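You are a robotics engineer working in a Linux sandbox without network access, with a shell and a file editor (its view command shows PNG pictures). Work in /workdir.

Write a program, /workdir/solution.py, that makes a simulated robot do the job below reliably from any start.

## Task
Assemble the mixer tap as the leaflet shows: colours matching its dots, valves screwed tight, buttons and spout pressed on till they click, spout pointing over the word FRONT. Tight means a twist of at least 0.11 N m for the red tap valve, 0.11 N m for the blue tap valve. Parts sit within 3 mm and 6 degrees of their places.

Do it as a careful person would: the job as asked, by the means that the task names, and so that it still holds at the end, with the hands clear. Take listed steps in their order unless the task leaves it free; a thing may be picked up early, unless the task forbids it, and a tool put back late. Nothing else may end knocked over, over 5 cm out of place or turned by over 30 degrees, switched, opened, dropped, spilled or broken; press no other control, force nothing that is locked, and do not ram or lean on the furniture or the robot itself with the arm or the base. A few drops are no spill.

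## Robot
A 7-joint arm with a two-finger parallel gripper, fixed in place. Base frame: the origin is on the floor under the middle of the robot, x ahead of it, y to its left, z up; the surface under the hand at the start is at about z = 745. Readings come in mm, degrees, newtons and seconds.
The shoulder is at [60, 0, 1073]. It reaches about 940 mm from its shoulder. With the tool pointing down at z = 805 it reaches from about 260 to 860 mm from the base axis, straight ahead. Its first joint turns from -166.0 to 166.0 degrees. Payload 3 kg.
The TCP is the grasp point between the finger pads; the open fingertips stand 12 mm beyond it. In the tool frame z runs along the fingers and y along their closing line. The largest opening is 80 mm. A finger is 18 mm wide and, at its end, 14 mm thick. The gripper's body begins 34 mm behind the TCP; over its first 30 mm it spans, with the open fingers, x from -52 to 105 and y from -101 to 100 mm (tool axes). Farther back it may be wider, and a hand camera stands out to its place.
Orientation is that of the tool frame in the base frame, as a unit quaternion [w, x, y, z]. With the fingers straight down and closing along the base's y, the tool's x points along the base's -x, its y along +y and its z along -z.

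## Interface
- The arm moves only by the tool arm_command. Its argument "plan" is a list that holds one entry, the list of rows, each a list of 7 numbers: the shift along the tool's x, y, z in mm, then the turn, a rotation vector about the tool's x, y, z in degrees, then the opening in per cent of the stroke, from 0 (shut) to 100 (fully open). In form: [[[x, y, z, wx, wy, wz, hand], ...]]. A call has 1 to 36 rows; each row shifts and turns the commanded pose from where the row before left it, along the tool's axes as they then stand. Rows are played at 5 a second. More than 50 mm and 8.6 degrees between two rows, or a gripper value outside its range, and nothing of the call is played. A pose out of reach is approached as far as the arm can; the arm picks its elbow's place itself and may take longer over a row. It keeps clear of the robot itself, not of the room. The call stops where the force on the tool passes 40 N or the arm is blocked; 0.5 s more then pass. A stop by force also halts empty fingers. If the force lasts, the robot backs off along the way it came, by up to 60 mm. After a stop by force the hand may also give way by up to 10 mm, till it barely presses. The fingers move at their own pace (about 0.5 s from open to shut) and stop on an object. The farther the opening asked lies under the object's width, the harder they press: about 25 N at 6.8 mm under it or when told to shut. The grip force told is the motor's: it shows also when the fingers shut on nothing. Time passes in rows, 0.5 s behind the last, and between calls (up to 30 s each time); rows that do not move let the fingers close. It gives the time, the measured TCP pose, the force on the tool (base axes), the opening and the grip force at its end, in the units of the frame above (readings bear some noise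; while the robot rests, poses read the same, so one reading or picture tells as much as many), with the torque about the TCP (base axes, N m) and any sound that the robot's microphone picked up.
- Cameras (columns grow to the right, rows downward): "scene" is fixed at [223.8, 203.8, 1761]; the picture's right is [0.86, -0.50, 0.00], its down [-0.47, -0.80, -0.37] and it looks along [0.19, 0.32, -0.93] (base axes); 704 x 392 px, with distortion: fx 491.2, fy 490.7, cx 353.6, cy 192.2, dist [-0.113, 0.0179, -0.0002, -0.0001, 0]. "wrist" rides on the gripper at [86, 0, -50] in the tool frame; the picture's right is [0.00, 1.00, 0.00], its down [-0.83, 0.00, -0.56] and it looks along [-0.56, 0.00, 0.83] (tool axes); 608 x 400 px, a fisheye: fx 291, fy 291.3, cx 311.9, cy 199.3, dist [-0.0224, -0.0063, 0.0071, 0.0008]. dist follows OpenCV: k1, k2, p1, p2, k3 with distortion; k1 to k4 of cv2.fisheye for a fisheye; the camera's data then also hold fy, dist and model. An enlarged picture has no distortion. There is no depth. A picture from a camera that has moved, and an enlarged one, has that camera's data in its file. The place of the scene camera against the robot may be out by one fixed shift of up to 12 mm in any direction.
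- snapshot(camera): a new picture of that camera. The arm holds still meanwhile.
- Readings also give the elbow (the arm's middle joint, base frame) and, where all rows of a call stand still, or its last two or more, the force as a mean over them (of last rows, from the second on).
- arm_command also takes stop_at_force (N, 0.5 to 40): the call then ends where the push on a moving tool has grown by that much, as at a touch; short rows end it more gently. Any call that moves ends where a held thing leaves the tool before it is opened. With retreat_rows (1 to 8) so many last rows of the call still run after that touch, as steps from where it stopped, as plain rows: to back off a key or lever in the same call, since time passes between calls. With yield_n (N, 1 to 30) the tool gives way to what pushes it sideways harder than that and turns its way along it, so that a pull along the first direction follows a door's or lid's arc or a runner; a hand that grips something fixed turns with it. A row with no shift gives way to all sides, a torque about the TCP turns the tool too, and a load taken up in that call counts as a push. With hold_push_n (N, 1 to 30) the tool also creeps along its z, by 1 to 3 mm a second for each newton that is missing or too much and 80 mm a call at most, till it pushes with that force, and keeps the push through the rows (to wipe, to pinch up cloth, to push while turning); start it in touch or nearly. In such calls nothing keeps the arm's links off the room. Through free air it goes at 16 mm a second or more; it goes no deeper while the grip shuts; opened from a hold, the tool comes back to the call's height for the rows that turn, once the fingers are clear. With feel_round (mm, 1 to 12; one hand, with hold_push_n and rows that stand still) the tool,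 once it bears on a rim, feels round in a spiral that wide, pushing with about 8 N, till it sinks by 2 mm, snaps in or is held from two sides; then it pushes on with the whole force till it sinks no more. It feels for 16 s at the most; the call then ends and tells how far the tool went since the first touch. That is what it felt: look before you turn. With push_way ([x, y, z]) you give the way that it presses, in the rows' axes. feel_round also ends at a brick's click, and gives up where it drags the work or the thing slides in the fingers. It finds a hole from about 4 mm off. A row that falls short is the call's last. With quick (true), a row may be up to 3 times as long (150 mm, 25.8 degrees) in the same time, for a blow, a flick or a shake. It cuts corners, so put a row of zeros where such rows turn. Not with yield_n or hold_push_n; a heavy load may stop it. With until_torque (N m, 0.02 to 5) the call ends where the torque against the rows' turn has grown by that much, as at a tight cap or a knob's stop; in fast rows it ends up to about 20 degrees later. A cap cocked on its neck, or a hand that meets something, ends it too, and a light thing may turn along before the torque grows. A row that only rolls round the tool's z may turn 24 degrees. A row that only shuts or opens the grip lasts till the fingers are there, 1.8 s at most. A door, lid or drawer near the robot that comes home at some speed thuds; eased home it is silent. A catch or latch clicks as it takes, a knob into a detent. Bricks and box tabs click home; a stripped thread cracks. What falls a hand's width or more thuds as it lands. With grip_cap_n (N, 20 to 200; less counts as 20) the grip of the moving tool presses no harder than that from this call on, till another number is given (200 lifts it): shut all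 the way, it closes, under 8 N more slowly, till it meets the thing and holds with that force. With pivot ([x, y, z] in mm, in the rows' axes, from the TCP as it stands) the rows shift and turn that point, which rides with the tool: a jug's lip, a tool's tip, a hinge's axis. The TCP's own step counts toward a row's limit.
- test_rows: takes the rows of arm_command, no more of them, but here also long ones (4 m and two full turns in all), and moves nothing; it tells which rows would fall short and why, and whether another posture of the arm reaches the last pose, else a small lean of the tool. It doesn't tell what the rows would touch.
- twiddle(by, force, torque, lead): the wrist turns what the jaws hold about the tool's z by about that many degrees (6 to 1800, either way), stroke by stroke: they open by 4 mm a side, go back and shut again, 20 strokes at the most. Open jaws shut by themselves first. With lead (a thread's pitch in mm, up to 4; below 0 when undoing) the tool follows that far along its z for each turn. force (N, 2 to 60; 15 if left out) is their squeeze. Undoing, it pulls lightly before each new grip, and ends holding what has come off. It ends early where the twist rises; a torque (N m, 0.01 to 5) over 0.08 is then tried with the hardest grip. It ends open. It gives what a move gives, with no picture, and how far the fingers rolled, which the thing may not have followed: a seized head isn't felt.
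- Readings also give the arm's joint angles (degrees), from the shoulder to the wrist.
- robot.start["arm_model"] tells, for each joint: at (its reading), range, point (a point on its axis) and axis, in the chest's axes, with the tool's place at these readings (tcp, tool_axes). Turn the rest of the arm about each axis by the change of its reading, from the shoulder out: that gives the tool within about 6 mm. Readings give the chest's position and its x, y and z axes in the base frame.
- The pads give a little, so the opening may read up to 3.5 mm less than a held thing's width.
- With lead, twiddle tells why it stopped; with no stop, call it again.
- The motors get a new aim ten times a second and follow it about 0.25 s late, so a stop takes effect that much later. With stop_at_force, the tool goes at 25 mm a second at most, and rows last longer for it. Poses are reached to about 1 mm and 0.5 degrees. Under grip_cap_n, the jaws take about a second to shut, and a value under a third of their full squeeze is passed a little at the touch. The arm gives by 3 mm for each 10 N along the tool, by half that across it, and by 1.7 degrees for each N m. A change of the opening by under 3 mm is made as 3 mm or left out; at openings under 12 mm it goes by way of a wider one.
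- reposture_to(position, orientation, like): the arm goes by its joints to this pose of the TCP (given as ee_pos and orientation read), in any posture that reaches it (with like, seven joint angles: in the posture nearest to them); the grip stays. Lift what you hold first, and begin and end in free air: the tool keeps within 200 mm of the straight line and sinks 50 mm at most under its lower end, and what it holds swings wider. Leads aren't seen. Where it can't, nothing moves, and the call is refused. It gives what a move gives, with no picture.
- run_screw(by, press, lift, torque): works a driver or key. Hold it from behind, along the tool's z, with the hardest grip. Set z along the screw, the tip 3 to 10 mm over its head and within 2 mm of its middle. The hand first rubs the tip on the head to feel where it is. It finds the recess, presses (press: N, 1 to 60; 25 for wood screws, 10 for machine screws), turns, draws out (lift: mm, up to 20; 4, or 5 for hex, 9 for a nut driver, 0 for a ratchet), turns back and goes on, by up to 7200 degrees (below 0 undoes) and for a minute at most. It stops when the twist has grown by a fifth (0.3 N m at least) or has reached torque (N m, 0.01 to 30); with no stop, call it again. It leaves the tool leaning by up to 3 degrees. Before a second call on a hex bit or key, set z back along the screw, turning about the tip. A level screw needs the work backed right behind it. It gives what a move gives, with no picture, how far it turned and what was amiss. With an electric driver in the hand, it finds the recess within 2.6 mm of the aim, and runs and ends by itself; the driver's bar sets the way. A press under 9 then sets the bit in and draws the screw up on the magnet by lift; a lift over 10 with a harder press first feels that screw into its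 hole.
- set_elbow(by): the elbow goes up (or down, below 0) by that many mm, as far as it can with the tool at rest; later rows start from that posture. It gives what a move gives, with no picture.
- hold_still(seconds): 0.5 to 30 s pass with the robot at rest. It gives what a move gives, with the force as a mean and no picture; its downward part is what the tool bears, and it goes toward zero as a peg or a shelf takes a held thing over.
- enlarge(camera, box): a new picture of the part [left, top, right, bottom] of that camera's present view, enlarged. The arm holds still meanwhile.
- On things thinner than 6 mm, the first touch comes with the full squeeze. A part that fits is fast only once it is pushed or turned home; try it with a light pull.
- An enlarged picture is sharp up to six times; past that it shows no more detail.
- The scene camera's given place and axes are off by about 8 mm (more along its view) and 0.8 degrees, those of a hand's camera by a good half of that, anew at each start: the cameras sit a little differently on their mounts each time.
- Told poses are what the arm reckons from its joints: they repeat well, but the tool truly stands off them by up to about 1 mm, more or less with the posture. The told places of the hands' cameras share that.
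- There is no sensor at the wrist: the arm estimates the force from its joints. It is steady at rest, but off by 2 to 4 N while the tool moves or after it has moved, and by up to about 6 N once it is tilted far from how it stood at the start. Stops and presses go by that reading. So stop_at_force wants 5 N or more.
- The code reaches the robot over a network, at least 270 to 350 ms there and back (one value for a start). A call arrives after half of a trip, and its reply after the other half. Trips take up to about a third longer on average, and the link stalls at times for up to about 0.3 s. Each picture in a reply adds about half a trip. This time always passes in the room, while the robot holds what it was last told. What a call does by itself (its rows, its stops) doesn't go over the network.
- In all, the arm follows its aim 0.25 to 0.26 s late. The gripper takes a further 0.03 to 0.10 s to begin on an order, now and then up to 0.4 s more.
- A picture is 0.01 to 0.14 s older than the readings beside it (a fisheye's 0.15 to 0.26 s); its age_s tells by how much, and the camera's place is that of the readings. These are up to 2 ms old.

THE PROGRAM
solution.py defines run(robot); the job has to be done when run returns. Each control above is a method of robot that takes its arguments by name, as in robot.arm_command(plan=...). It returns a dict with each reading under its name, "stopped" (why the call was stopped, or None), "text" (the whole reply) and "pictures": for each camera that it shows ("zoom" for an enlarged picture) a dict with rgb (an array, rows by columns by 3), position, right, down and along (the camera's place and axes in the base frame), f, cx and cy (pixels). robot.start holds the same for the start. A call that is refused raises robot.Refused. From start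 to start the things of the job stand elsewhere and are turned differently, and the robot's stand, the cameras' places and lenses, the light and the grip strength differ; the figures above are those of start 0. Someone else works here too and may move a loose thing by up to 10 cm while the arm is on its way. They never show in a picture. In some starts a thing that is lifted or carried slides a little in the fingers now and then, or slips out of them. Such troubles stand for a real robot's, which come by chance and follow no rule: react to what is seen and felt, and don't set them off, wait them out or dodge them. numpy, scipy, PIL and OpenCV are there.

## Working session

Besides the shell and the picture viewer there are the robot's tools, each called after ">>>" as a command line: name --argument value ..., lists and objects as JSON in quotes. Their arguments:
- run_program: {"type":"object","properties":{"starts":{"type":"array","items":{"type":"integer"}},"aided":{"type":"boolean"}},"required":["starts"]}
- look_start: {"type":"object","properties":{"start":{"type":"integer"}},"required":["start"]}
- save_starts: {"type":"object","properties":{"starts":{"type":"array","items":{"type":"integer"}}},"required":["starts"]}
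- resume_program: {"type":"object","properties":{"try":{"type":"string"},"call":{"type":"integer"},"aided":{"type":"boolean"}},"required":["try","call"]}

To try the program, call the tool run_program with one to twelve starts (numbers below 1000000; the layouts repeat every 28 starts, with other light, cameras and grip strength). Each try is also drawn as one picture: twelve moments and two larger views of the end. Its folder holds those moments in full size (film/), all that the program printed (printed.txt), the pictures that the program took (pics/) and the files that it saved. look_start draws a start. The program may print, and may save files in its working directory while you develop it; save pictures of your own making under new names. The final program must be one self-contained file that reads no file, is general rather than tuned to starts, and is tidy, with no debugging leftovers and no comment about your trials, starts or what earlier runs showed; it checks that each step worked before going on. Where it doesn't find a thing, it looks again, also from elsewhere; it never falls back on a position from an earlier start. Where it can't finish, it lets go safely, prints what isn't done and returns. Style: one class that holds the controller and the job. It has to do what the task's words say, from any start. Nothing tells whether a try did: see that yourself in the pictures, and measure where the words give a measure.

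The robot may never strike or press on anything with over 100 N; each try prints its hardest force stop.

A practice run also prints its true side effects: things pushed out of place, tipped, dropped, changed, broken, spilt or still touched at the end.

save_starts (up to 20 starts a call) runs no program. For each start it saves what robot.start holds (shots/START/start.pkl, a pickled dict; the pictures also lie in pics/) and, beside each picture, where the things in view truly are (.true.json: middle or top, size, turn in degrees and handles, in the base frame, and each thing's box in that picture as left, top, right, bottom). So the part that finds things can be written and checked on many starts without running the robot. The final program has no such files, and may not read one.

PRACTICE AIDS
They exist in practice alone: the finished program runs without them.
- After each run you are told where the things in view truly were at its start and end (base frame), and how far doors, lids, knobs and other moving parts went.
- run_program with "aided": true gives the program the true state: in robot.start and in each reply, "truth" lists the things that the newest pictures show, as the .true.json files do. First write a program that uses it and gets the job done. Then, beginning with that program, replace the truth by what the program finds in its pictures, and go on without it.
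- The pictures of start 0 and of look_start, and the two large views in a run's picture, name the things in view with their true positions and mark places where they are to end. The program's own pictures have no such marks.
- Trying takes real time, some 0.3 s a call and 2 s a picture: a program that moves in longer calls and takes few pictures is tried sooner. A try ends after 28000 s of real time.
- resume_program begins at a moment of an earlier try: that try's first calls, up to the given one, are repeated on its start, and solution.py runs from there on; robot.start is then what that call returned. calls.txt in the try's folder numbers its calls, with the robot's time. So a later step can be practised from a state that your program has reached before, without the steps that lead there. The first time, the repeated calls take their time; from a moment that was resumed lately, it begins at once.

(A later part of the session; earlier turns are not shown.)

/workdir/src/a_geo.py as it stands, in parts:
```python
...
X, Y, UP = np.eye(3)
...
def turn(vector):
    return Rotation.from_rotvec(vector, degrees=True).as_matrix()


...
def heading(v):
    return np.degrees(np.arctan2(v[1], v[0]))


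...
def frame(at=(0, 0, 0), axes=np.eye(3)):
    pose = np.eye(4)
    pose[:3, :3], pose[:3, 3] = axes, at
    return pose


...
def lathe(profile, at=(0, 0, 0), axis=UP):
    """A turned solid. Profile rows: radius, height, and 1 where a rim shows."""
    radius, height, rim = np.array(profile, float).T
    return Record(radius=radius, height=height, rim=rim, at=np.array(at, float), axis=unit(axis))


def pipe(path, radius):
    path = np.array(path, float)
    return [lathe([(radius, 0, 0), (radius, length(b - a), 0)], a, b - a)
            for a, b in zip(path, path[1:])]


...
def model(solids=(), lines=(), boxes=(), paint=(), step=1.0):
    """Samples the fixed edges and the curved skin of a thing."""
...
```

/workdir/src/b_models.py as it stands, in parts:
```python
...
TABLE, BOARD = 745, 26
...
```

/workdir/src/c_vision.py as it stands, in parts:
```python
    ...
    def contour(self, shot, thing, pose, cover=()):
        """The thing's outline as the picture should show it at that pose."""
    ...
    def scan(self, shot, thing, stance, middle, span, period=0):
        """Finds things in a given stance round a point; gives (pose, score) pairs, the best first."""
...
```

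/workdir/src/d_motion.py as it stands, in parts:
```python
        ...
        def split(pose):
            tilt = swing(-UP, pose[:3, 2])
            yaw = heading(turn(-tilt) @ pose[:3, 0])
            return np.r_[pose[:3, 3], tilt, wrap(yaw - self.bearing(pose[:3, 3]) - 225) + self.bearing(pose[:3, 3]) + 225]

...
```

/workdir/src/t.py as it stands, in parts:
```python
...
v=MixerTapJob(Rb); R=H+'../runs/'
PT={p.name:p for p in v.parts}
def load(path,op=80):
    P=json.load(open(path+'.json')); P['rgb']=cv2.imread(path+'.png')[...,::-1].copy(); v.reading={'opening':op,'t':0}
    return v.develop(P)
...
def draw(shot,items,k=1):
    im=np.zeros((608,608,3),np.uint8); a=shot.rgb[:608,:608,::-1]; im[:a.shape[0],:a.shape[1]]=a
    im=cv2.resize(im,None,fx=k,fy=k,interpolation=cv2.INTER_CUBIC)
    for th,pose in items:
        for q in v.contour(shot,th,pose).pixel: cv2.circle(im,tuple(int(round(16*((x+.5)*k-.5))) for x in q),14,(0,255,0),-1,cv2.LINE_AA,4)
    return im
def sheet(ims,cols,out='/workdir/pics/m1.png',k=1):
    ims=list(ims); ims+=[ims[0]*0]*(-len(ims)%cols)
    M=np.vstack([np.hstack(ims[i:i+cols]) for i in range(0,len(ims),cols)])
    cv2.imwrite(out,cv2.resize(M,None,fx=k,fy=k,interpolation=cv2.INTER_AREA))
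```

```bash
cd /workdir; cat src/e_job.py src/y_debug.py src/z_run.py src/t.py; cat show.sh
```

```text
    # ---------------------------------------------------------------- finding

    def overview(self, bearing):
        """A wide picture of the table in that direction."""
        at = SHOULDER + turn(bearing * UP) @ [490, 0, 15]
        self.travel(frame(at, pointing(bearing + 180)))
        return self.picture()

    def find_body(self):
        """Looks round for the red and the blue dot with the socket columns beside them."""
        first = np.clip(self.bearing(self.tool[:3, 3]), -50, 50)
        for bearing in sorted(first + np.arange(-105, 106, 35), key=lambda b: abs(b - first) + abs(b) / 4):
            if abs(bearing) > 90:
                continue
            shot = self.overview(bearing)
            typical = np.median(shot.rgb[60:260, 150:450], axis=(0, 1))
            self.white = typical / typical.mean()
            found = []
            reds, blues = (self.patches(shot, c, TABLE + 12, 60, 700) for c in ("red", "blue"))
            for red in reds:
                for blue in blues:
                    if abs(length(red - blue) - 180) < 15:
                        axes = turn((heading(red - blue) - 90) * UP)
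                        pose = frame((red + blue) / 2 + axes @ [41, 0, -12], axes)
                        ways = ways_of(8, 8, 8, 0, 0, 3)
                        found.append(self.settle([shot], BODY, self.search(shot, BODY, pose, ways), ways))
            self.log("body", [(p[:3, 3], s) for p, s in found])
            for pose, score in sorted(found, key=lambda pair: -pair[1])[:2]:
                pose[2, 3] = TABLE
                if score > 0.2 and self.calibrate(pose):
                    return
        raise Trouble("the tap body was not found")

    def calibrate(self, body):
        """Measures the body and the camera's true place from several sides; False if it is not there."""
        ahead, pairs = heading(body[:3, 0]), []
        self.set_jaws(70)
        for side, yaw, back, height in ((1, 180, 30, 190), (1, 270, 0, 80), (1, 0, 0, 70),
                                        (0, 0, 54, 130), (-1, 0, 40, 190), (-1, 0, 0, 70)):
            top = put(body, [0, side * 90, 62])
            axes = pointing(ahead + yaw)
            self.travel(frame(top + height * UP - back * axes[:, 0], axes), level=0)
            if not pairs:
                shot = self.close_up(self.tool[:3, 3], 56)
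                fingers = finger_model(shot.opening)
                pose = self.search(shot, fingers, shot.hand, ways_of(11, 11, 11))
                pose, score = self.settle([shot], fingers, pose, ways_of(1, 1, 1))
                self.log("fingers", score, self.show(shot, fingers, pose))
                self.camera_fix[:3] += (shot.hand - pose)[:3, 3] @ shot.told[:3, :3]
                pairs.append([shot, fingers, shot.hand])
            shot = self.close_up(top - 18 * UP, 62 if side else 115)
            span = 14 if len(pairs) == 1 else 6
            pose = self.search(shot, BODY, body, ways_of(span, span, 3, 0, 0, 1.5))
            pose, score = self.settle([shot], BODY, pose, ways_of(1, 1, 1, 0, 0, 0.3))
            self.log("view", pose[:3, 3], score, self.show(shot, BODY, pose))
            if score > 0.3:
                pairs.append([shot, BODY, pose])
                body = frame([*pose[:2, 3], TABLE], body[:3, :3])
            elif len(pairs) == 1:
                return False
        if len(pairs) < 5:
            return False
        for window in (0.8, 0.8, 0.5, 0.4):
            lines = [self.trace(shot, thing, pose, window) for shot, thing, pose in pairs]

            def poses(x):
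                moved = shifted(body, np.r_[x[6:9], 0, 0, x[9]])
                return [moved if thing is BODY else pose for _, thing, pose in pairs]

            def misfits(x):
                return np.concatenate([self.misfit(pair[0], line, pose, x[:6])
                                       for pair, line, pose in zip(pairs, lines, poses(x))] + [0.02 * x])

            fit = least_squares(misfits, np.r_[self.camera_fix, 0, 0, 0, 0], loss="soft_l1", f_scale=0.3)
            self.camera_fix = fit.x[:6]
            for pair, pose in zip(pairs, poses(fit.x)):
                pair[2] = pose
            body = pairs[-1][2]
        self.body = body
        self.log("calibrated", self.camera_fix, body[:3, 3], heading(body[:3, 0]), fit.fun.std())
        return True

    def find_boards(self):
        shot = self.overview(self.bearing(self.body[:3, 3]))
        level = self.body[2, 3] + BOARD
        spots = [p for c in ("red", "blue") for p in self.patches(shot, c, level + 10, 40, 900)]
        self.boards = [Record(at=p, coloured=sum(length(p - s) < 110 for s in spots))
                       for p in self.patches(shot, "wood", level, 12000, 55000) if length(p - SHOULDER) < 1050]
        self.log("boards", self.boards)

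    def find(self, part):
        """Finds the part on one of the holders; gives its pose and the picture."""
        for again in (False, True):
            if again or not self.boards:
                self.find_boards()
            sign = 1 if part.kind in ("handle", "spout") else -1
            for board in sorted(self.boards, key=lambda b: sign * b.coloured)[:3]:
                shot = self.look_down(board.at, 265, 150)
                stance = frame((part.rest - BOARD) * UP - part.grip * [1, 0, 0])
                found = self.scan(shot, part.model, stance, board.at, 120, part.period)
                self.log("scan", part.name, [(p[:3, 3], round(s, 2)) for p, s in found],
                         self.show(shot, part.model, found[0][0]))
                found = [pose for pose, score in found if score > max(0.36, 0.75 * found[0][1])]
                if found:
                    return min(found, key=lambda pose: length(pose[:3, 3] - SHOULDER)), shot
        raise Trouble(f"the {part.name} was not found")

    # ---------------------------------------------------------------- taking

    def grasp_for(self, part, pose):
        """The most upright tool pose within reach that grips the part; None if there is none."""
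        at, own = put(pose, part.grip), heading(pose[:3, 0])
        outward = self.bearing(at)
        wish = {"valve": outward - 70, "handle": heading(self.body[:3, 0]) - 90}.get(part.kind, outward)
        yaw = wish + wrap(own - wish, part.period) if part.period else wish
        for lean in range(0, 46 if part.kind in ("shroud", "button") else 1, 3):
            tool = frame(at + min(lean / 12, 3) * UP, pointing(yaw, lean))
            if self.reachable(tool) and self.reachable(shifted(tool, np.r_[120 * UP, 0, 0, 0])):
                return tool
        return None

    def grip(self, part, pose, shot):
        """Closes on the part after a second look from close by; False if it was not there."""
        tool = self.grasp_for(part, pose)
        self.jaws = min(part.width + 20, 78)
        self.travel(shifted(tool, np.r_[48 * UP, 0, 0, 0]))
        near = self.close_up(tool[:3, 3] - 8 * UP, 90 if part.kind == "spout" else 45)
        spin = part.period and (1 if part.kind == "spout" else 4)
        again, score = self.settle([near], part.model, self.search(
            near, part.model, pose, ways_of(4, 4, 0, 0, 0, spin)), ways_of(1, 1, 0, 0, 0, spin))
        self.log("near", again[:3, 3] - pose[:3, 3], score, self.show(near, part.model, again))
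        if score < 0.3 or length(again[:3, 3] - pose[:3, 3]) > 3:
            return False
        halfway = (again[:3, 3] - pose[:3, 3]) @ tool[:3, 0] * 1.1 * UP
        pose, score = self.settle([shot, near], part.model, shifted(pose, np.r_[halfway, 0, 0, 0]),
                                  ways_of(1, 1, 1, 0, 0, spin))
        self.log("both", pose[:3, 3], heading(pose[:3, 0]), score)
        tool = self.grasp_for(part, pose)
        if tool is None:
            return False
        goal = frame(self.tool[:3, 3] + tool[:3, 3] - near.hand[:3, 3], tool[:3, :3])
        if self.move(shifted(goal, np.r_[36 * UP, 0, 0, 0]), goal, pace=8, stop_at_force=14):
            self.nudge(40 * UP)
            return False
        width = self.set_jaws(0)
        self.log("width", width)
        if abs(width - part.width) > 3.2:
            self.set_jaws(part.width + 20)
            self.nudge(48 * UP)
            return False
        self.held = inverse(tool) @ pose
        return True

    def pull_holder(self, distance):
        """Draws the spout's holder nearer, by the spout."""
        spout = self.parts[-1]
        handy = Record(**{**vars(spout), "grip": np.array([-95.0, 0, 101])})
        for _ in range(3):
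            pose, shot = self.find(spout)
            if self.grasp_for(handy, pose) is not None and self.grip(handy, pose, shot):
                self.slide_holder(distance)
                self.set_jaws(spout.width + 20)
                self.held = None
                return
        raise Trouble("the holder could not be drawn nearer")

    def slide_holder(self, distance):
        before = self.tool[:3, 3]
        self.nudge(-distance * self.body[:3, 0], pace=8)
        shift = self.tool[:3, 3] - before
        self.pulled -= shift @ self.body[:3, 0]
        board = min(self.boards, key=lambda b: length(b.at - before))
        board.at = board.at + shift

    def take(self, part):
        for _ in range(5):
            pose, shot = self.find(part)
            if self.grasp_for(part, pose) is None:
                for distance in range(15, 200, 5):
                    nearer = shifted(pose, np.r_[(8 - distance) * self.body[:3, 0], 0, 0, 0])
                    if part.kind in ("handle", "spout") and self.grasp_for(part, nearer) is not None:
                        self.pull_holder(distance)
                        break
                else:
                    raise Trouble(f"the {part.name} is out of reach")
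            elif self.grip(part, pose, shot):
                if part.kind == "spout" and self.pulled > 0:
                    self.slide_holder(-max([d for d in np.linspace(0, self.pulled, 20) if self.reachable(
                        shifted(self.tool, np.r_[d * self.body[:3, 0] + 30 * UP, 0, 0, 0]))], default=0))
                if self.nudge(26 * UP, pace=7):
                    raise Trouble(f"the {part.name} did not come free")
                return
        raise Trouble(f"the {part.name} could not be gripped")

    # ---------------------------------------------------------------- fitting

    def seat_of(self, part):
        return self.body @ frame(part.seat)

    def carry_pose(self, part, height):
        """The tool pose that holds the part upright, that high above its seat."""
        up = self.held[:3, 2]
        axes = turn(swing(pointing(0) @ up, UP)) @ pointing(0)
        if length(swing(up, -UP)) < 1.5:
            axes = pointing(0)
        yaw = heading(self.body[:3, 0])
        if part.kind in ("handle", "spout"):
            yaw -= wrap(heading(axes @ self.held[:3, 0]), part.period)
        axes = turn(yaw * UP) @ axes
        return frame(self.seat_of(part)[:3, 3] + height * UP - axes @ self.held[:3, 3], axes)

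    def check_hold(self, part):
        """Measures where the part sits in the fingers; gives the picture."""
        spout = part.kind == "spout"
        shot = self.close_up(put(self.tool @ self.held, (-15, 0, 25) if spout else part.grip - 18 * UP), 60 if spout else 48)
        expected = shot.hand @ self.held
        spin = 2 if part.period else 0
        best = None
        for wide in (1, 3):
            ways = ways_of(2 * wide, 1, 2.5 * wide, 2 * wide, 4 * wide, spin, axes=shot.hand)
            if spout:
                lever = put(expected, part.grip) - expected[:3, 3]
                ways[:, 3:] /= 2
                ways[:, :3] += np.cross(lever, np.radians(ways[:, 3:]))
            fit = self.settle([shot], part.model, self.search(shot, part.model, expected, ways), ways)
            best = fit if best is None or fit[1] > best[1] else best
            if best[1] > 0.5:
                break
        pose, score = best
        self.log("held", (inverse(shot.hand) @ pose)[:3, 3], "was", self.held[:3, 3],
                 turn_of(inverse(expected) @ pose), score, self.show(shot, part.model, pose))
        if score > 0.25:
            self.held = inverse(shot.hand) @ pose
        return shot

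    def line_up(self, part):
        """Brings the part just above its seat."""
        hover = part.entry + 9
        self.travel(self.carry_pose(part, hover + 8), level=260 if part.kind == "spout" else 190)
        for _ in range(3):
            if abs(self.reading["opening"] - part.width) > 4:
                raise Trouble(f"the {part.name} has left the fingers")
            shot = self.check_hold(part)
            goal = self.carry_pose(part, hover + 8)
            if length(turn_of(inverse(self.tool) @ goal)) < 2:
                break
            self.move(goal)
        seat = self.seat_of(part)
        if part.side:
            below = [(p.model, p.pose) for p in self.parts if p.done and p.side == part.side]
            cover = [(part.model, shot.hand @ self.held), *below]
            thing, pose = below[-1] if below else (BODY, self.body)
            seen, score = self.settle([shot], thing, pose, ways_of(1, 1), cover)
            self.log("target", seen[:3, 3] - pose[:3, 3], score, self.show(shot, thing, seen))
        now = shot.hand @ self.held
        tip = put(now, -min(part.entry, 18) * UP if part.kind in ("valve", "spout") else 0 * UP)
        shift = np.r_[seat[:2, 3] - tip[:2], seat[2, 3] + hover - now[2, 3]]
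        self.log("shift", shift)
        self.nudge(shift)
        return hover

    def lower(self, part, height, goal):
        """Lowers the held part toward a height above its seat; gives the height it got to."""
        floor = self.tool[2, 3] - height
        for _ in range(3):
            rest = self.tool[2, 3] - floor - goal
            stopped = self.nudge(-rest * UP, pace=2.5, stop_at_force=11)
            self.log("lower", self.reading["ee_pos"][2] - floor, self.reading["force"], stopped)
            if not stopped or self.reading["ee_pos"][2] - floor < goal + 2:
                break
        return self.reading["ee_pos"][2] - floor

    def press_home(self, part, height):
        """Presses on until the part snaps in."""
        unloaded = self.rest_force()[2]
        for _ in range(16):
            if self.snapped or self.reading["force"][2] - unloaded > 30:
                break
            self.nudge(-2 * UP)
            self.log("press", self.reading["ee_pos"], self.reading["force"], self.snapped)
        self.nudge((self.measured() - self.tool)[2, 3] * UP)
        return self.snapped

    def screw_tight(self):
        for _ in range(3):
            stopped = self.note(self.robot.twiddle(by=1500, force=20, torque=0.25, lead=2))
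            self.tool, self.jaws = self.measured(), self.reading["opening"]
            self.log("twiddle", stopped, self.reading["ee_pos"], self.reading["text"][-300:])
            if stopped and "twist" in stopped:
                return True
        return False

    def let_go(self, part):
        self.set_jaws(part.width + 18)
        self.held = None
        self.nudge(50 * UP)

    def check_seat(self, part, pose):
        """Looks whether the part sits in its place."""
        shot = self.close_up(put(pose, part.grip / 2), 100 if part.kind == "spout" else 42)
        below = [(p.model, p.pose) for p in self.parts if p.done and p.side == part.side]
        ways = ways_of(0.7, 0.7, 8, 0, 0, {"valve": 30, "handle": 8, "spout": 4}.get(part.kind, 0))
        seen, score = self.settle([shot], part.model, self.search(shot, part.model, pose, ways, below), ways, below)
        self.log("seat", seen[:3, 3] - pose[:3, 3], turn_of(inverse(pose) @ seen), score, self.show(shot, part.model, seen))
        part.pose = seen
        return score > 0.25 and length(seen[:3, 3] - pose[:3, 3]) < 2.5

    def fit(self, part):
        self.take(part)
        height = self.line_up(part)
        self.snapped = False
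        goal = {"valve": 5, "button": 1}.get(part.kind, 0)
        height = self.lower(part, height, goal)
        if height > (9 if part.kind == "button" else goal + 3):
            raise Trouble(f"the {part.name} does not go on")
        if part.kind == "valve":
            worked = self.screw_tight()
        else:
            worked = part.kind in ("shroud", "handle") or self.press_home(part, height)
        self.let_go(part)
        part.done = self.check_seat(part, self.seat_of(part)) and worked
        self.log("DONE" if part.done else "FAILED", part.name)
        part.done = True

    def run(self):
        try:
            self.find_body()
            for part in self.parts:
                self.fit(part)
        except (Trouble, self.robot.Refused) as trouble:
            print("Stopped:", trouble)
            self.picture()
            self.robot.snapshot(camera="scene")
        self.nudge(40 * UP)
        left = [part.name for part in self.parts if not part.done]
        print("Not done: " + ", ".join(left) if left else "The tap is assembled.")

    def log(self, *words):
        np.set_printoptions(precision=2, suppress=True, linewidth=400)
        print("%6.1f" % self.reading["t"], *[round(float(w), 2) if isinstance(w, (float, np.floating)) else w for w in words], flush=True)

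    def show(self, shot, thing, pose):
        import pickle
        self.count = getattr(self, "count", 0) + 1
        im = shot.rgb[..., ::-1].astype(np.uint8).copy()
        for q in self.contour(shot, thing, pose).pixel:
            cv2.circle(im, tuple(int(round(16 * x)) for x in q), 12, (0, 255, 0), -1, cv2.LINE_AA, 4)
        cv2.imwrite("v%03d.jpg" % self.count, im)
        d = {k: v for k, v in vars(shot).items() if k != "edges"}
        d["rgb"] = cv2.imencode(".png", shot.rgb.astype(np.uint8))[1]
        pickle.dump(dict(shot=d, pose=pose, fix=self.camera_fix, white=self.white, body=self.body), open("v%03d.pkl" % self.count, "wb"))
        return "v%03d" % self.count


def run(robot):
    MixerTapJob(robot).run()
import json,glob,time,pickle,sys,os
H=os.path.dirname(os.path.abspath(__file__))+'/'
exec(''.join(open(H+f+'.py').read() for f in 'a_geo b_models c_vision d_motion e_job y_debug'.split()))
np.set_printoptions(precision=2,suppress=True,linewidth=170)
class Rb: start=pickle.load(open(H+'../shots/12/start.pkl','rb'))
v=MixerTapJob(Rb); R=H+'../runs/'
PT={p.name:p for p in v.parts}
def load(path,op=80):
    P=json.load(open(path+'.json')); P['rgb']=cv2.imread(path+'.png')[...,::-1].copy(); v.reading={'opening':op,'t':0}
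    return v.develop(P)
def lv(run,n):
    d=pickle.load(open(glob.glob(R+'%03d_*'%run)[0]+'/v%03d.pkl'%n,'rb')); s=d['shot']; T=s['told']
    v.reading={'opening':s['opening'],'t':0}; v.camera_fix=d['fix']; v.white=d['white']; v.body=d['body']
    return v.develop(dict(rgb=cv2.imdecode(s['rgb'],1),position=T[:3,3],right=T[:3,0],down=T[:3,1],along=T[:3,2],f=s['f'],cx=s['centre'][0],cy=s['centre'][1],dist=s['dist'])),d['pose']
def draw(shot,items,k=1):
    im=np.zeros((608,608,3),np.uint8); a=shot.rgb[:608,:608,::-1]; im[:a.shape[0],:a.shape[1]]=a
    im=cv2.resize(im,None,fx=k,fy=k,interpolation=cv2.INTER_CUBIC)
    for th,pose in items:
        for q in v.contour(shot,th,pose).pixel: cv2.circle(im,tuple(int(round(16*((x+.5)*k-.5))) for x in q),14,(0,255,0),-1,cv2.LINE_AA,4)
    return im
def sheet(ims,cols,out='/workdir/pics/m1.png',k=1):
    ims=list(ims); ims+=[ims[0]*0]*(-len(ims)%cols)
    M=np.vstack([np.hstack(ims[i:i+cols]) for i in range(0,len(ims),cols)])
    cv2.imwrite(out,cv2.resize(M,None,fx=k,fy=k,interpolation=cv2.INTER_AREA))
#!/bin/bash
d=${1:-$(ls -d /workdir/runs/* | tail -1)}
grep -v '^zoom' $d/printed.txt | sed 's/ q \[[^]]*\]//; s/stopped None \[\]//' | cut -c1-${2:-230}; tail -1 $d/calls.txt
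```

```bash
cd /workdir/src; nproc; cat > t3.py <<'E'
exec(open('/workdir/src/t.py').read())
v.camera_fix=np.array([-0.82,2.83,1.06,0.1,-0.1,-0.06])
tr=json.load(open('/workdir/shots/12/pics/000_scene.true.json'))
for t in (tr if isinstance(tr,list) else tr.get('things',tr)): print(t)
E
python3 t3.py | cut -c1-260
```

```text
2
{'name': 'tap shroud', 'centre': [357.0, 586.0, 784.0], 'size': [36.0, 36.0, 27.0], 'yaw': -44.0, 'tilt': 0, 'foot_top_z': [771.0, 798.0], 'box': [252, 258, 276, 284]}
{'name': 'cross handle', 'centre': [820.0, 99.0, 781.0], 'size': [58.0, 58.0, 16.0], 'yaw': -45.0, 'tilt': 0, 'foot_top_z': [773.0, 789.0], 'box': [469, 174, 491, 183]}
{'name': 'tap shroud', 'centre': [299.0, 642.0, 784.0], 'size': [36.0, 36.0, 27.0], 'yaw': -44.0, 'tilt': 0, 'foot_top_z': [771.0, 798.0], 'box': [208, 277, 235, 305]}
{'name': 'cross handle', 'centre': [887.0, 166.0, 781.0], 'size': [58.0, 58.0, 16.0], 'yaw': -45.0, 'tilt': 0, 'foot_top_z': [773.0, 789.0], 'box': [437, 168, 458, 176]}
{'name': 'red tap valve', 'centre': [312.0, 539.0, 788.0], 'size': [24.0, 24.0, 70.0], 'yaw': -44.0, 'tilt': 0, 'foot_top_z': [753.0, 823.0], 'box': [285, 258, 302, 295]}
{'name': 'red index button', 'centre': [341.0, 685.0, 778.0], 'size': [21.0, 21.0, 14.0], 'yaw': -44.0, 'tilt': 0, 'foot_top_z': [771.0, 785.0], 'box': [191, 274, 206, 288]}
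{'name': 'blue tap valve', 'centre': [254.0, 595.0, 788.0], 'size': [24.0, 24.0, 70.0], 'yaw': -44.0, 'tilt': 0, 'foot_top_z': [753.0, 823.0], 'box': [241, 279, 259, 318]}
{'name': 'blue index button', 'centre': [399.0, 629.0, 778.0], 'size': [21.0, 21.0, 14.0], 'yaw': -44.0, 'tilt': 0, 'foot_top_z': [771.0, 785.0], 'box': [233, 257, 247, 270]}
{'name': 'tap spout', 'centre': [795.0, 208.0, 819.0], 'size': [32.0, 164.0, 133.0], 'yaw': -45.0, 'tilt': 0, 'foot_top_z': [753.0, 886.0], 'box': [411, 140, 472, 182]}
{'name': 'valve holder', 'centre': [325.0, 610.0, 758.0], 'size': [160.0, 190.0, 26.0], 'yaw': -44.0, 'tilt': 0, 'foot_top_z': [745.0, 771.0], 'box': [164, 254, 330, 354]}
{'name': 'tap body', 'centre': [608.0, 332.0, 780.0], 'size': [280.0, 110.0, 70.0], 'yaw': -45.0, 'tilt': 0, 'foot_top_z': [745.0, 815.0], 'box': [336, 186, 459, 255]}
```

```bash
cd /workdir/src; cat > t3.py <<'E'
exec(open('/workdir/src/t.py').read())
v.camera_fix=np.array([-0.82,2.83,1.06,0.1,-0.1,-0.06])
ims=[]
s=load(R+'006_start12/pics/097_zoom')
print(s.told[:3,3], s.f, s.rgb.shape)
for n in ['red valve','blue valve','red side shroud','red button','blue button']:
    p=PT[n]; t=time.time()
    f=v.scan(s,p.model,frame((p.rest-BOARD)*UP-p.grip*[1,0,0]),np.array([325,610,771.]),120,p.period)
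    print(n,round(time.time()-t,1),[(q[:3,3].round(1).tolist(),round(float(sc),2)) for q,sc in f])
    ims.append(draw(s,[(p.model,f[0][0])]))
for k in (88,98):
  s=load(R+'007_start12/pics/%03d_zoom'%k)
  print(s.told[:3,3], s.f, s.rgb.shape)
  for n in ['red side handle','spout']:
    p=PT[n]; t=time.time()
    f=v.scan(s,p.model,frame((p.rest-BOARD)*UP-p.grip*[1,0,0]),np.array([830,170,771.]),120,p.period)
    print(n,round(time.time()-t,1),[(q[:3,3].round(1).tolist(),round(heading(q[:3,0])),round(float(sc),2)) for q,sc in f])
    ims.append(draw(s,[(p.model,f[0][0])]))
sheet(ims,3,k=0.85)
E
python3 t3.py | cut -c1-360
```

```text
[ 355.9  585.9 1005.9] 387.4 (608, 608, 3)
red valve 3.2 [([310.6, 539.4, 771.0], 0.56), ([310.5, 539.4, 771.0], 0.53), ([339.5, 687.0, 771.0], 0.26), ([252.4, 595.0, 771.0], 0.22), ([252.4, 595.0, 771.0], 0.22), ([398.3, 630.6, 771.0], 0.1)]
blue valve 2.9 [([252.4, 595.0, 771.0], 0.56), ([252.5, 594.9, 771.0], 0.54), ([398.2, 630.5, 771.0], 0.27), ([398.3, 630.6, 771.0], 0.26), ([310.5, 539.4, 771.0], 0.23), ([310.6, 539.4, 771.0], 0.22)]
red side shroud 0.8 [([298.1, 641.9, 771.0], 0.54), ([298.1, 641.9, 771.0], 0.54), ([211.3, 606.9, 771.0], 0.43), ([374.9, 522.4, 771.0], 0.16), ([314.6, 536.2, 771.0], 0.16), ([397.6, 622.9, 771.0], 0.14)]
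red button 0.9 [([339.8, 685.2, 771.0], 0.74), ([305.8, 535.1, 771.0], 0.47), ([397.5, 629.5, 771.0], 0.31), ([244.8, 595.2, 771.0], 0.17), ([348.7, 585.3, 771.0], 0.11), ([366.0, 527.1, 771.0], 0.08)]
blue button 0.9 [([397.5, 629.5, 771.0], 0.77), ([244.7, 595.7, 771.0], 0.45), ([339.8, 685.2, 771.0], 0.3), ([305.8, 535.1, 771.0], 0.19), ([348.7, 585.3, 771.0], 0.11), ([366.0, 527.1, 771.0], 0.08)]
[ 860.2  236.8 1115.8] 747.1 (608, 608, 3)
red side handle 2.2 [([819.2, 99.3, 773.0], 45, 0.47), ([886.4, 166.5, 773.0], 45, 0.42), ([819.2, 99.2, 773.0], 21, 0.29), ([711.8, 269.4, 773.0], 53, 0.18), ([835.7, 96.0, 773.0], 87, 0.18), ([835.6, 97.4, 773.0], 2, 0.17)]
spout 5.9 [([840.4, 255.1, 771.0], 45, 0.52), ([743.0, 171.8, 771.0], -135, 0.31), ([823.4, 113.9, 771.0], 128, 0.2), ([819.3, 97.0, 771.0], 51, 0.19), ([817.9, 84.9, 771.0], 35, 0.18), ([818.0, 94.2, 771.0], 80, 0.18)]
[ 794.9   12.9 1026.6] 687.8 (608, 608, 3)
red side handle 2.3 [([886.7, 166.8, 773.0], 45, 0.48), ([886.7, 166.9, 773.0], 12, 0.29), ([905.7, 156.6, 773.0], 1, 0.2), ([905.7, 156.6, 773.0], 91, 0.2), ([866.4, 173.5, 773.0], 8, 0.16), ([866.4, 173.5, 773.0], 8, 0.16)]
spout 6.1 [([840.9, 256.6, 771.0], 45, 0.45), ([840.9, 256.9, 771.0], -166, 0.33), ([841.8, 260.9, 771.0], 43, 0.23), ([852.9, 329.1, 771.0], 79, 0.19), ([824.0, 330.3, 771.0], 76, 0.18), ([814.7, 96.6, 771.0], 92, 0.14)]
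```

View /workdir/pics/m1.png

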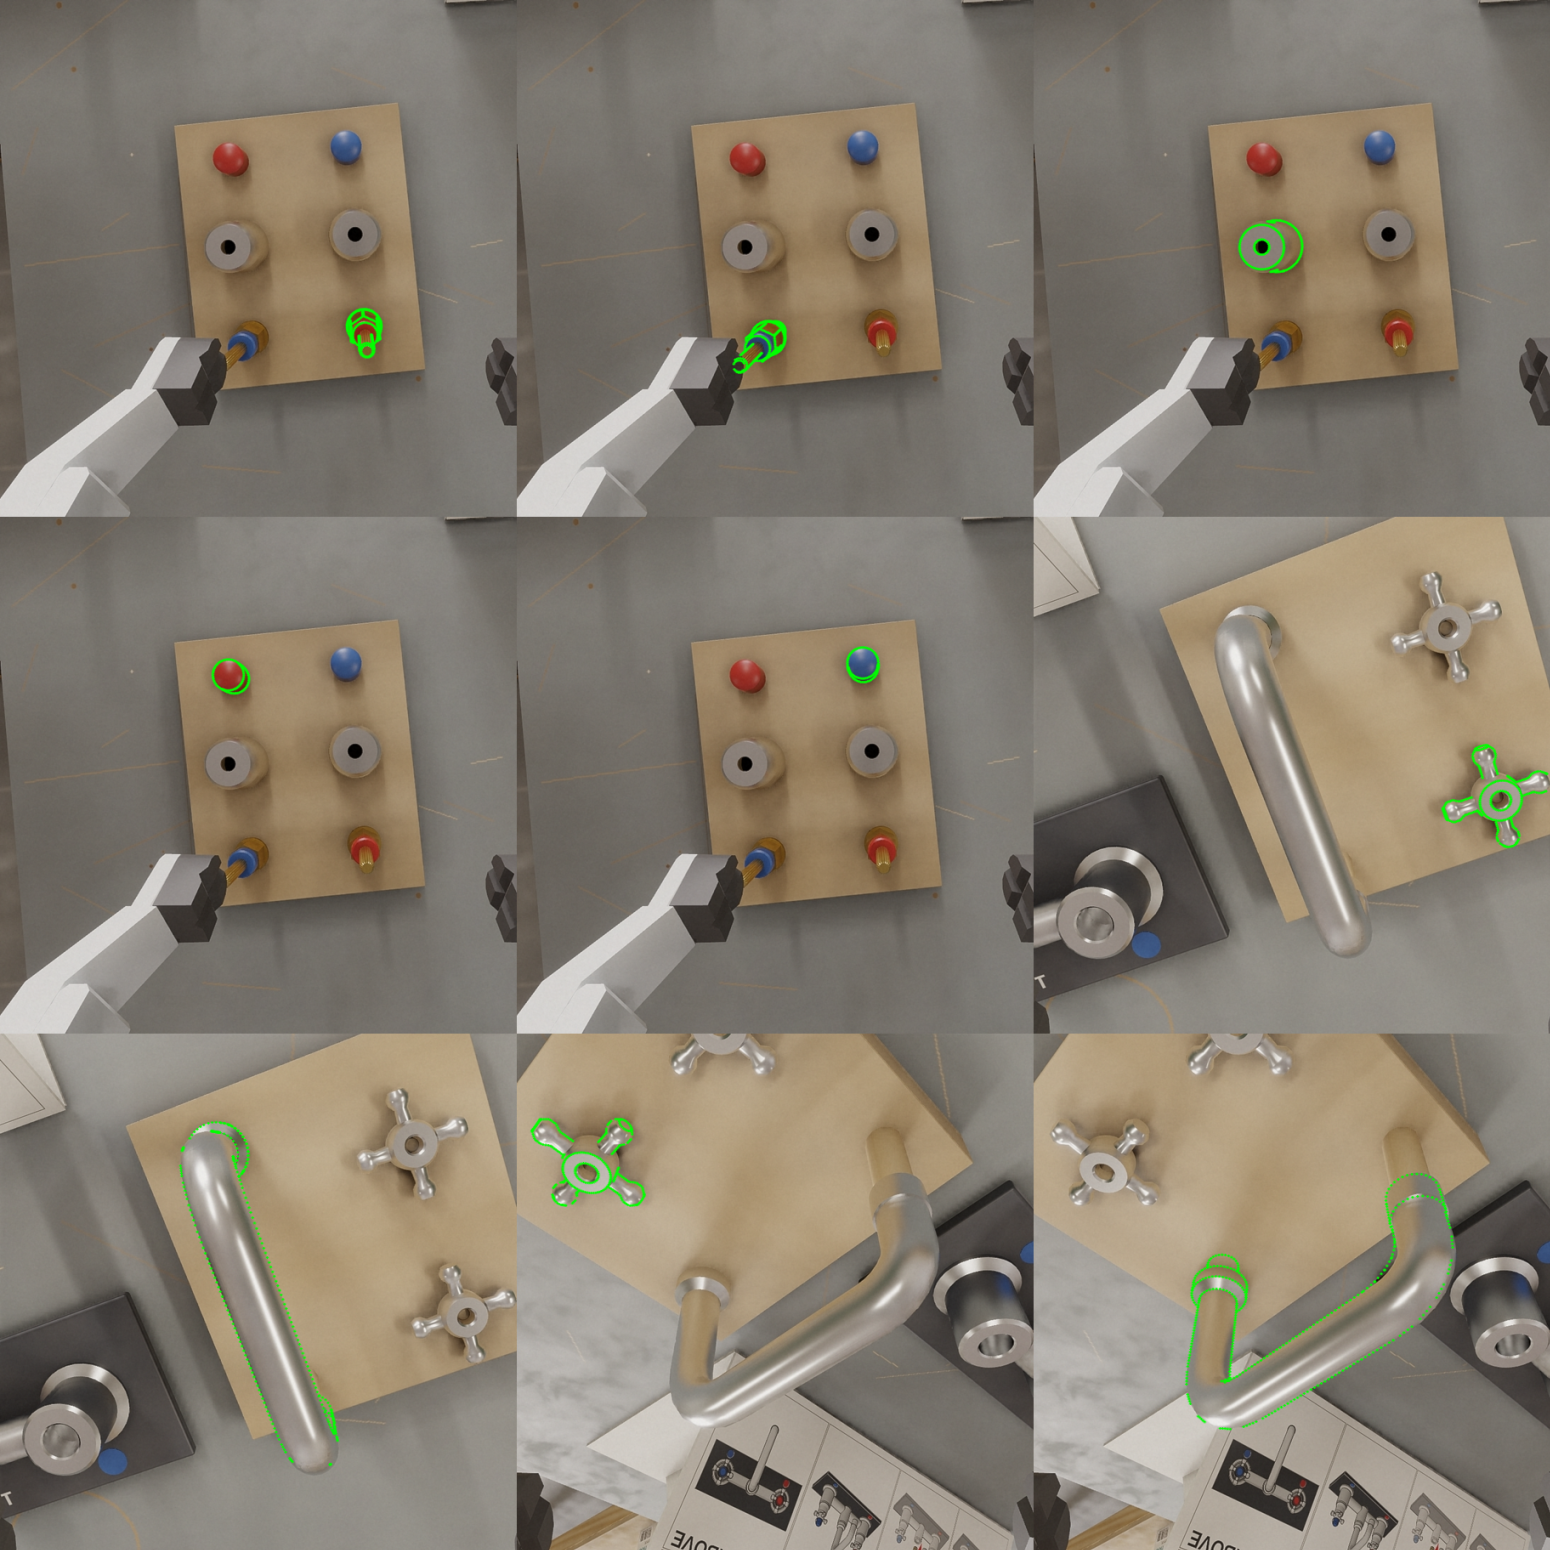

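```bash
cd /workdir/src; cat > t4.py <<'E'
exec(open('/workdir/src/t.py').read())
v.camera_fix=np.array([-0.82,2.83,1.06,0.1,-0.1,-0.06])
S=[load(R+'007_start12/pics/%03d_zoom'%k) for k in (88,93,98,103,108)]
p=PT['spout']; pose=frame([840.4,255.3,771],turn(45*UP))
sheet([draw(s,[]) for s in S]+[draw(S[4],[(p.model,pose)])],3,k=1)
for s in S: print(s.told[:3,3])
E
python3 t4.py | cut -c1-360
```

```text
[ 860.2  236.8 1115.8]
[ 923.7  142.4 1076.4]
[ 794.9   12.9 1026.6]
[ 611.3  140.6 1027. ]
[ 644.7  358.3 1009.6]
```

View /workdir/pics/m1.png

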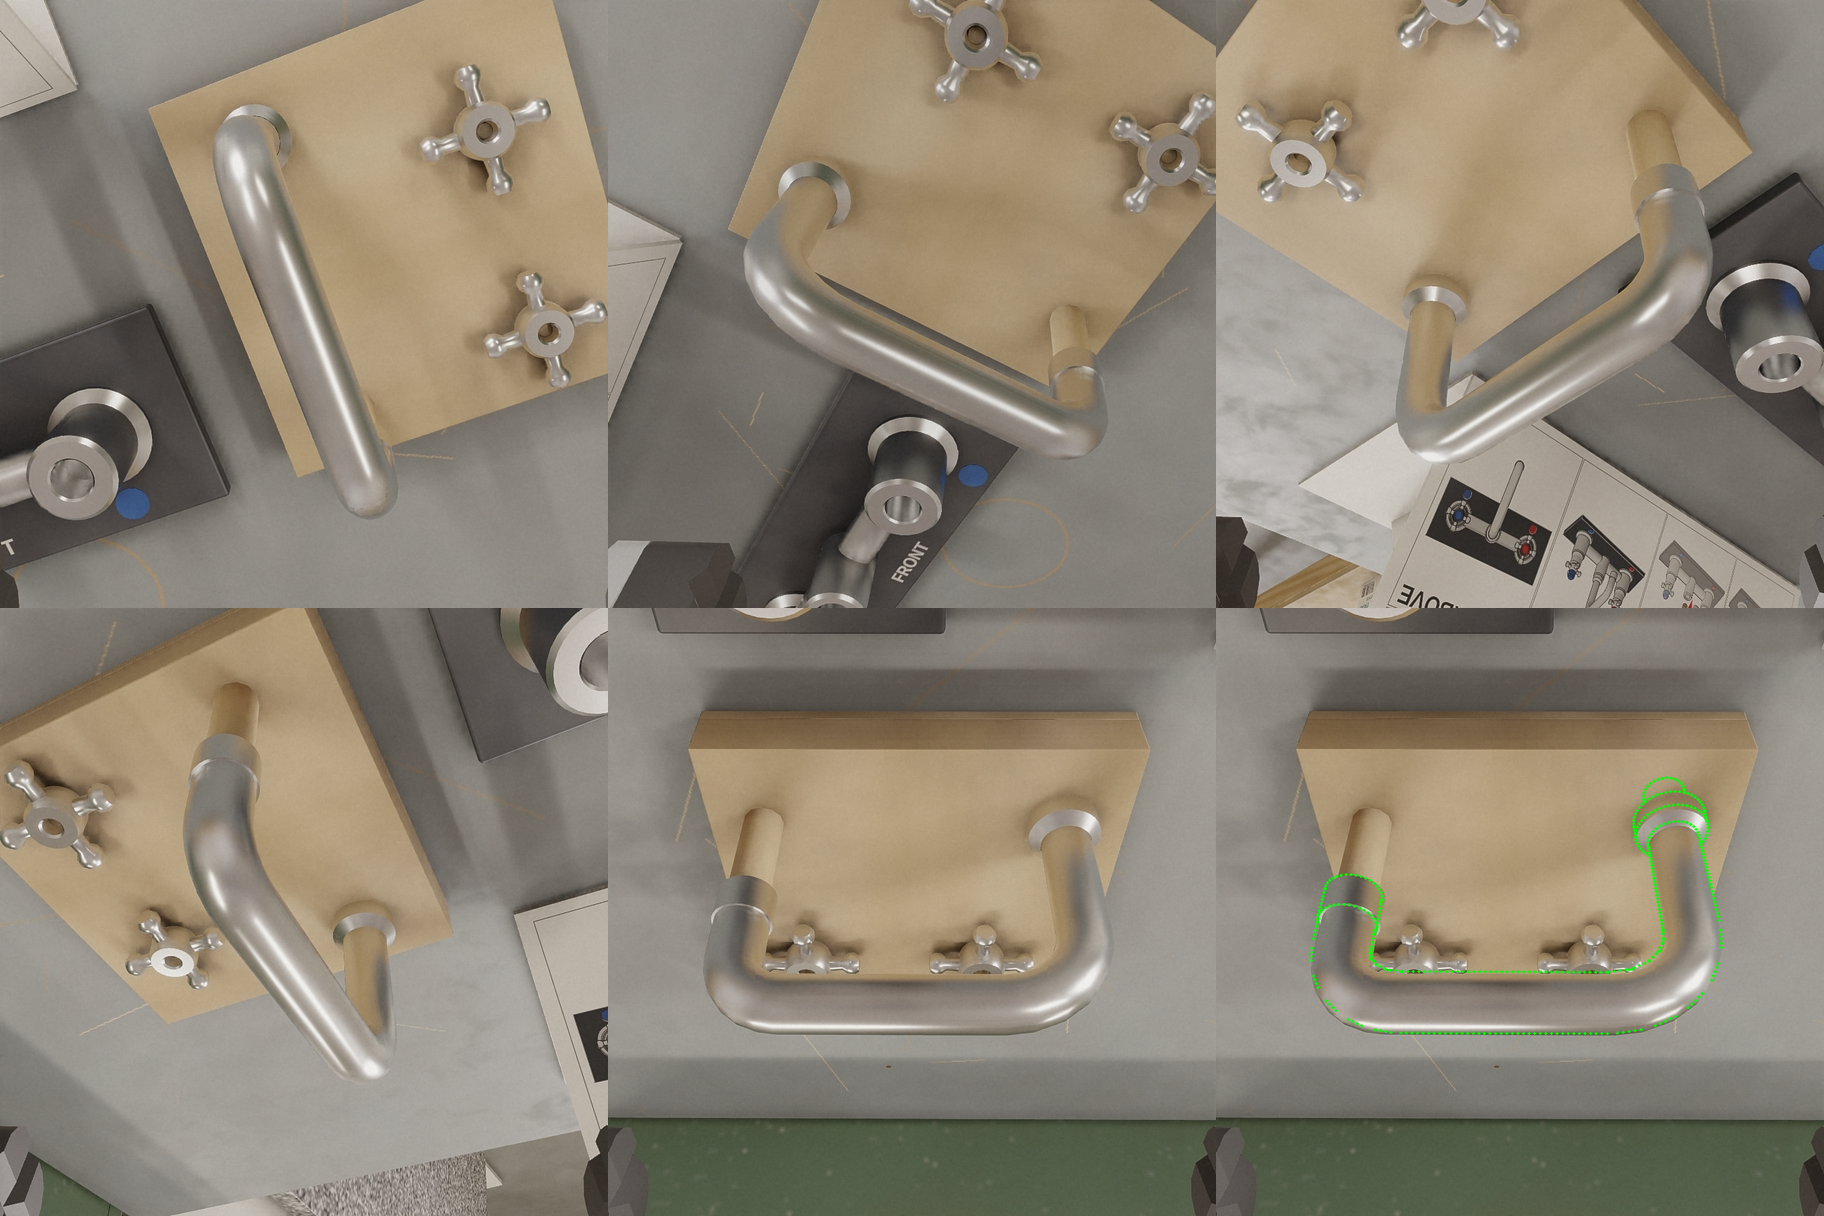

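```bash
cd /workdir/src; cat > fitm.py <<'E'
exec(open('/workdir/src/t.py').read())
def score(shots,make,x,slack):
    th,poses=make(x); tot=0;n=0
    for s,pose in zip(shots,poses):
        line=v.contour(s,th,pose)
        sp=max(1,int(round(slack*np.median(line.scale))))
        key=('g',sp)
        if key not in s.edges: s.edges[key]=np.array([cv2.GaussianBlur(e,(0,0),sp*0.7) for e in s.edges[0]])
        tot+=ndimage.map_coordinates(s.edges[key],[line.way,line.pixel[:,1],line.pixel[:,0]],order=1).mean()
    return tot/len(shots)
def coord(shots,make,x,names,steps=(1.5,0.7,0.3,0.12),free=None):
    x=np.array(x,float)
    for st in steps:
        best=score(shots,make,x,st)
        for it in range(2):
          for k in range(len(x)):
            if free and names[k] not in free: continue
            for d in (st,-st):
                ok=False
                while True:
                    y=x.copy(); y[k]+=d; sc=score(shots,make,y,st)
                    if sc>best+1e-5: best,x,ok=sc,y,True
                    else: break
                if ok: break
        print(st,round(best,3),{n:round(float(a),2) for n,a in zip(names,x)},flush=True)
    return x
E
cat > t4.py <<'E'
exec(open('/workdir/src/fitm.py').read())
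v.camera_fix=np.array([-0.82,2.83,1.06,0.1,-0.1,-0.06])
S=[load(R+'007_start12/pics/%03d_zoom'%k) for k in (88,93,98,103,108)]
names='x y yaw H r1 r2 L pr cr ch ch2 orad o1 o2'.split()
def make(x):
    X_,Y_,yaw,H,r1,r2,L,pr,cr,ch,ch2,orad,o1,o2=x
    arc = np.linspace(0, np.pi / 2, 6)
    path = ([(0, 0, ch2)] + [(r1 * np.cos(a) - r1, 0, H-r1 + r1 * np.sin(a)) for a in arc]
            + [(-L+r2 - r2 * np.sin(a), 0, H-r2 + r2 * np.cos(a)) for a in arc] + [(-L, 0, o2)])
    th=model(pipe(path, pr) + [
        lathe([(cr, 0, 1), (cr, ch, 1), (pr, ch2, 1)]),
        lathe([(orad, o1, 1), (orad, o2, 1)], (-L, 0, 0))], step=2)
    return th,[frame([X_,Y_,771],turn(yaw*UP))]*5
x=coord(S,make,[840.4,255.3,45,102,35,25,136,11,16,9,14,11.5,47,63],names)
th,P=make(x)
sheet([draw(s,[(th,P[0])]) for s in S],3,k=1)
E
time python3 t4.py | cut -c1-360
```

```text
1.5 0.267 {'x': 840.4, 'y': 255.3, 'yaw': 45.0, 'H': 100.5, 'r1': 35.0, 'r2': 23.5, 'L': 136.0, 'pr': 11.0, 'cr': 16.0, 'ch': 10.5, 'ch2': 17.0, 'orad': 11.5, 'o1': 47.0, 'o2': 63.0}
0.7 0.373 {'x': 841.1, 'y': 255.3, 'yaw': 45.0, 'H': 100.5, 'r1': 35.0, 'r2': 20.7, 'L': 136.0, 'pr': 11.0, 'cr': 16.0, 'ch': 10.5, 'ch2': 15.6, 'orad': 11.5, 'o1': 47.0, 'o2': 61.6}
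0.3 0.471 {'x': 840.8, 'y': 255.3, 'yaw': 45.0, 'H': 100.2, 'r1': 33.5, 'r2': 19.5, 'L': 135.4, 'pr': 11.0, 'cr': 15.7, 'ch': 10.5, 'ch2': 15.9, 'orad': 11.8, 'o1': 47.0, 'o2': 61.9}
0.12 0.481 {'x': 840.8, 'y': 255.18, 'yaw': 45.0, 'H': 100.32, 'r1': 33.62, 'r2': 19.98, 'L': 135.28, 'pr': 11.0, 'cr': 15.82, 'ch': 10.74, 'ch2': 16.02, 'orad': 11.92, 'o1': 47.24, 'o2': 62.02}
real	0m27.767s
user	0m26.932s
sys	0m0.462s
```

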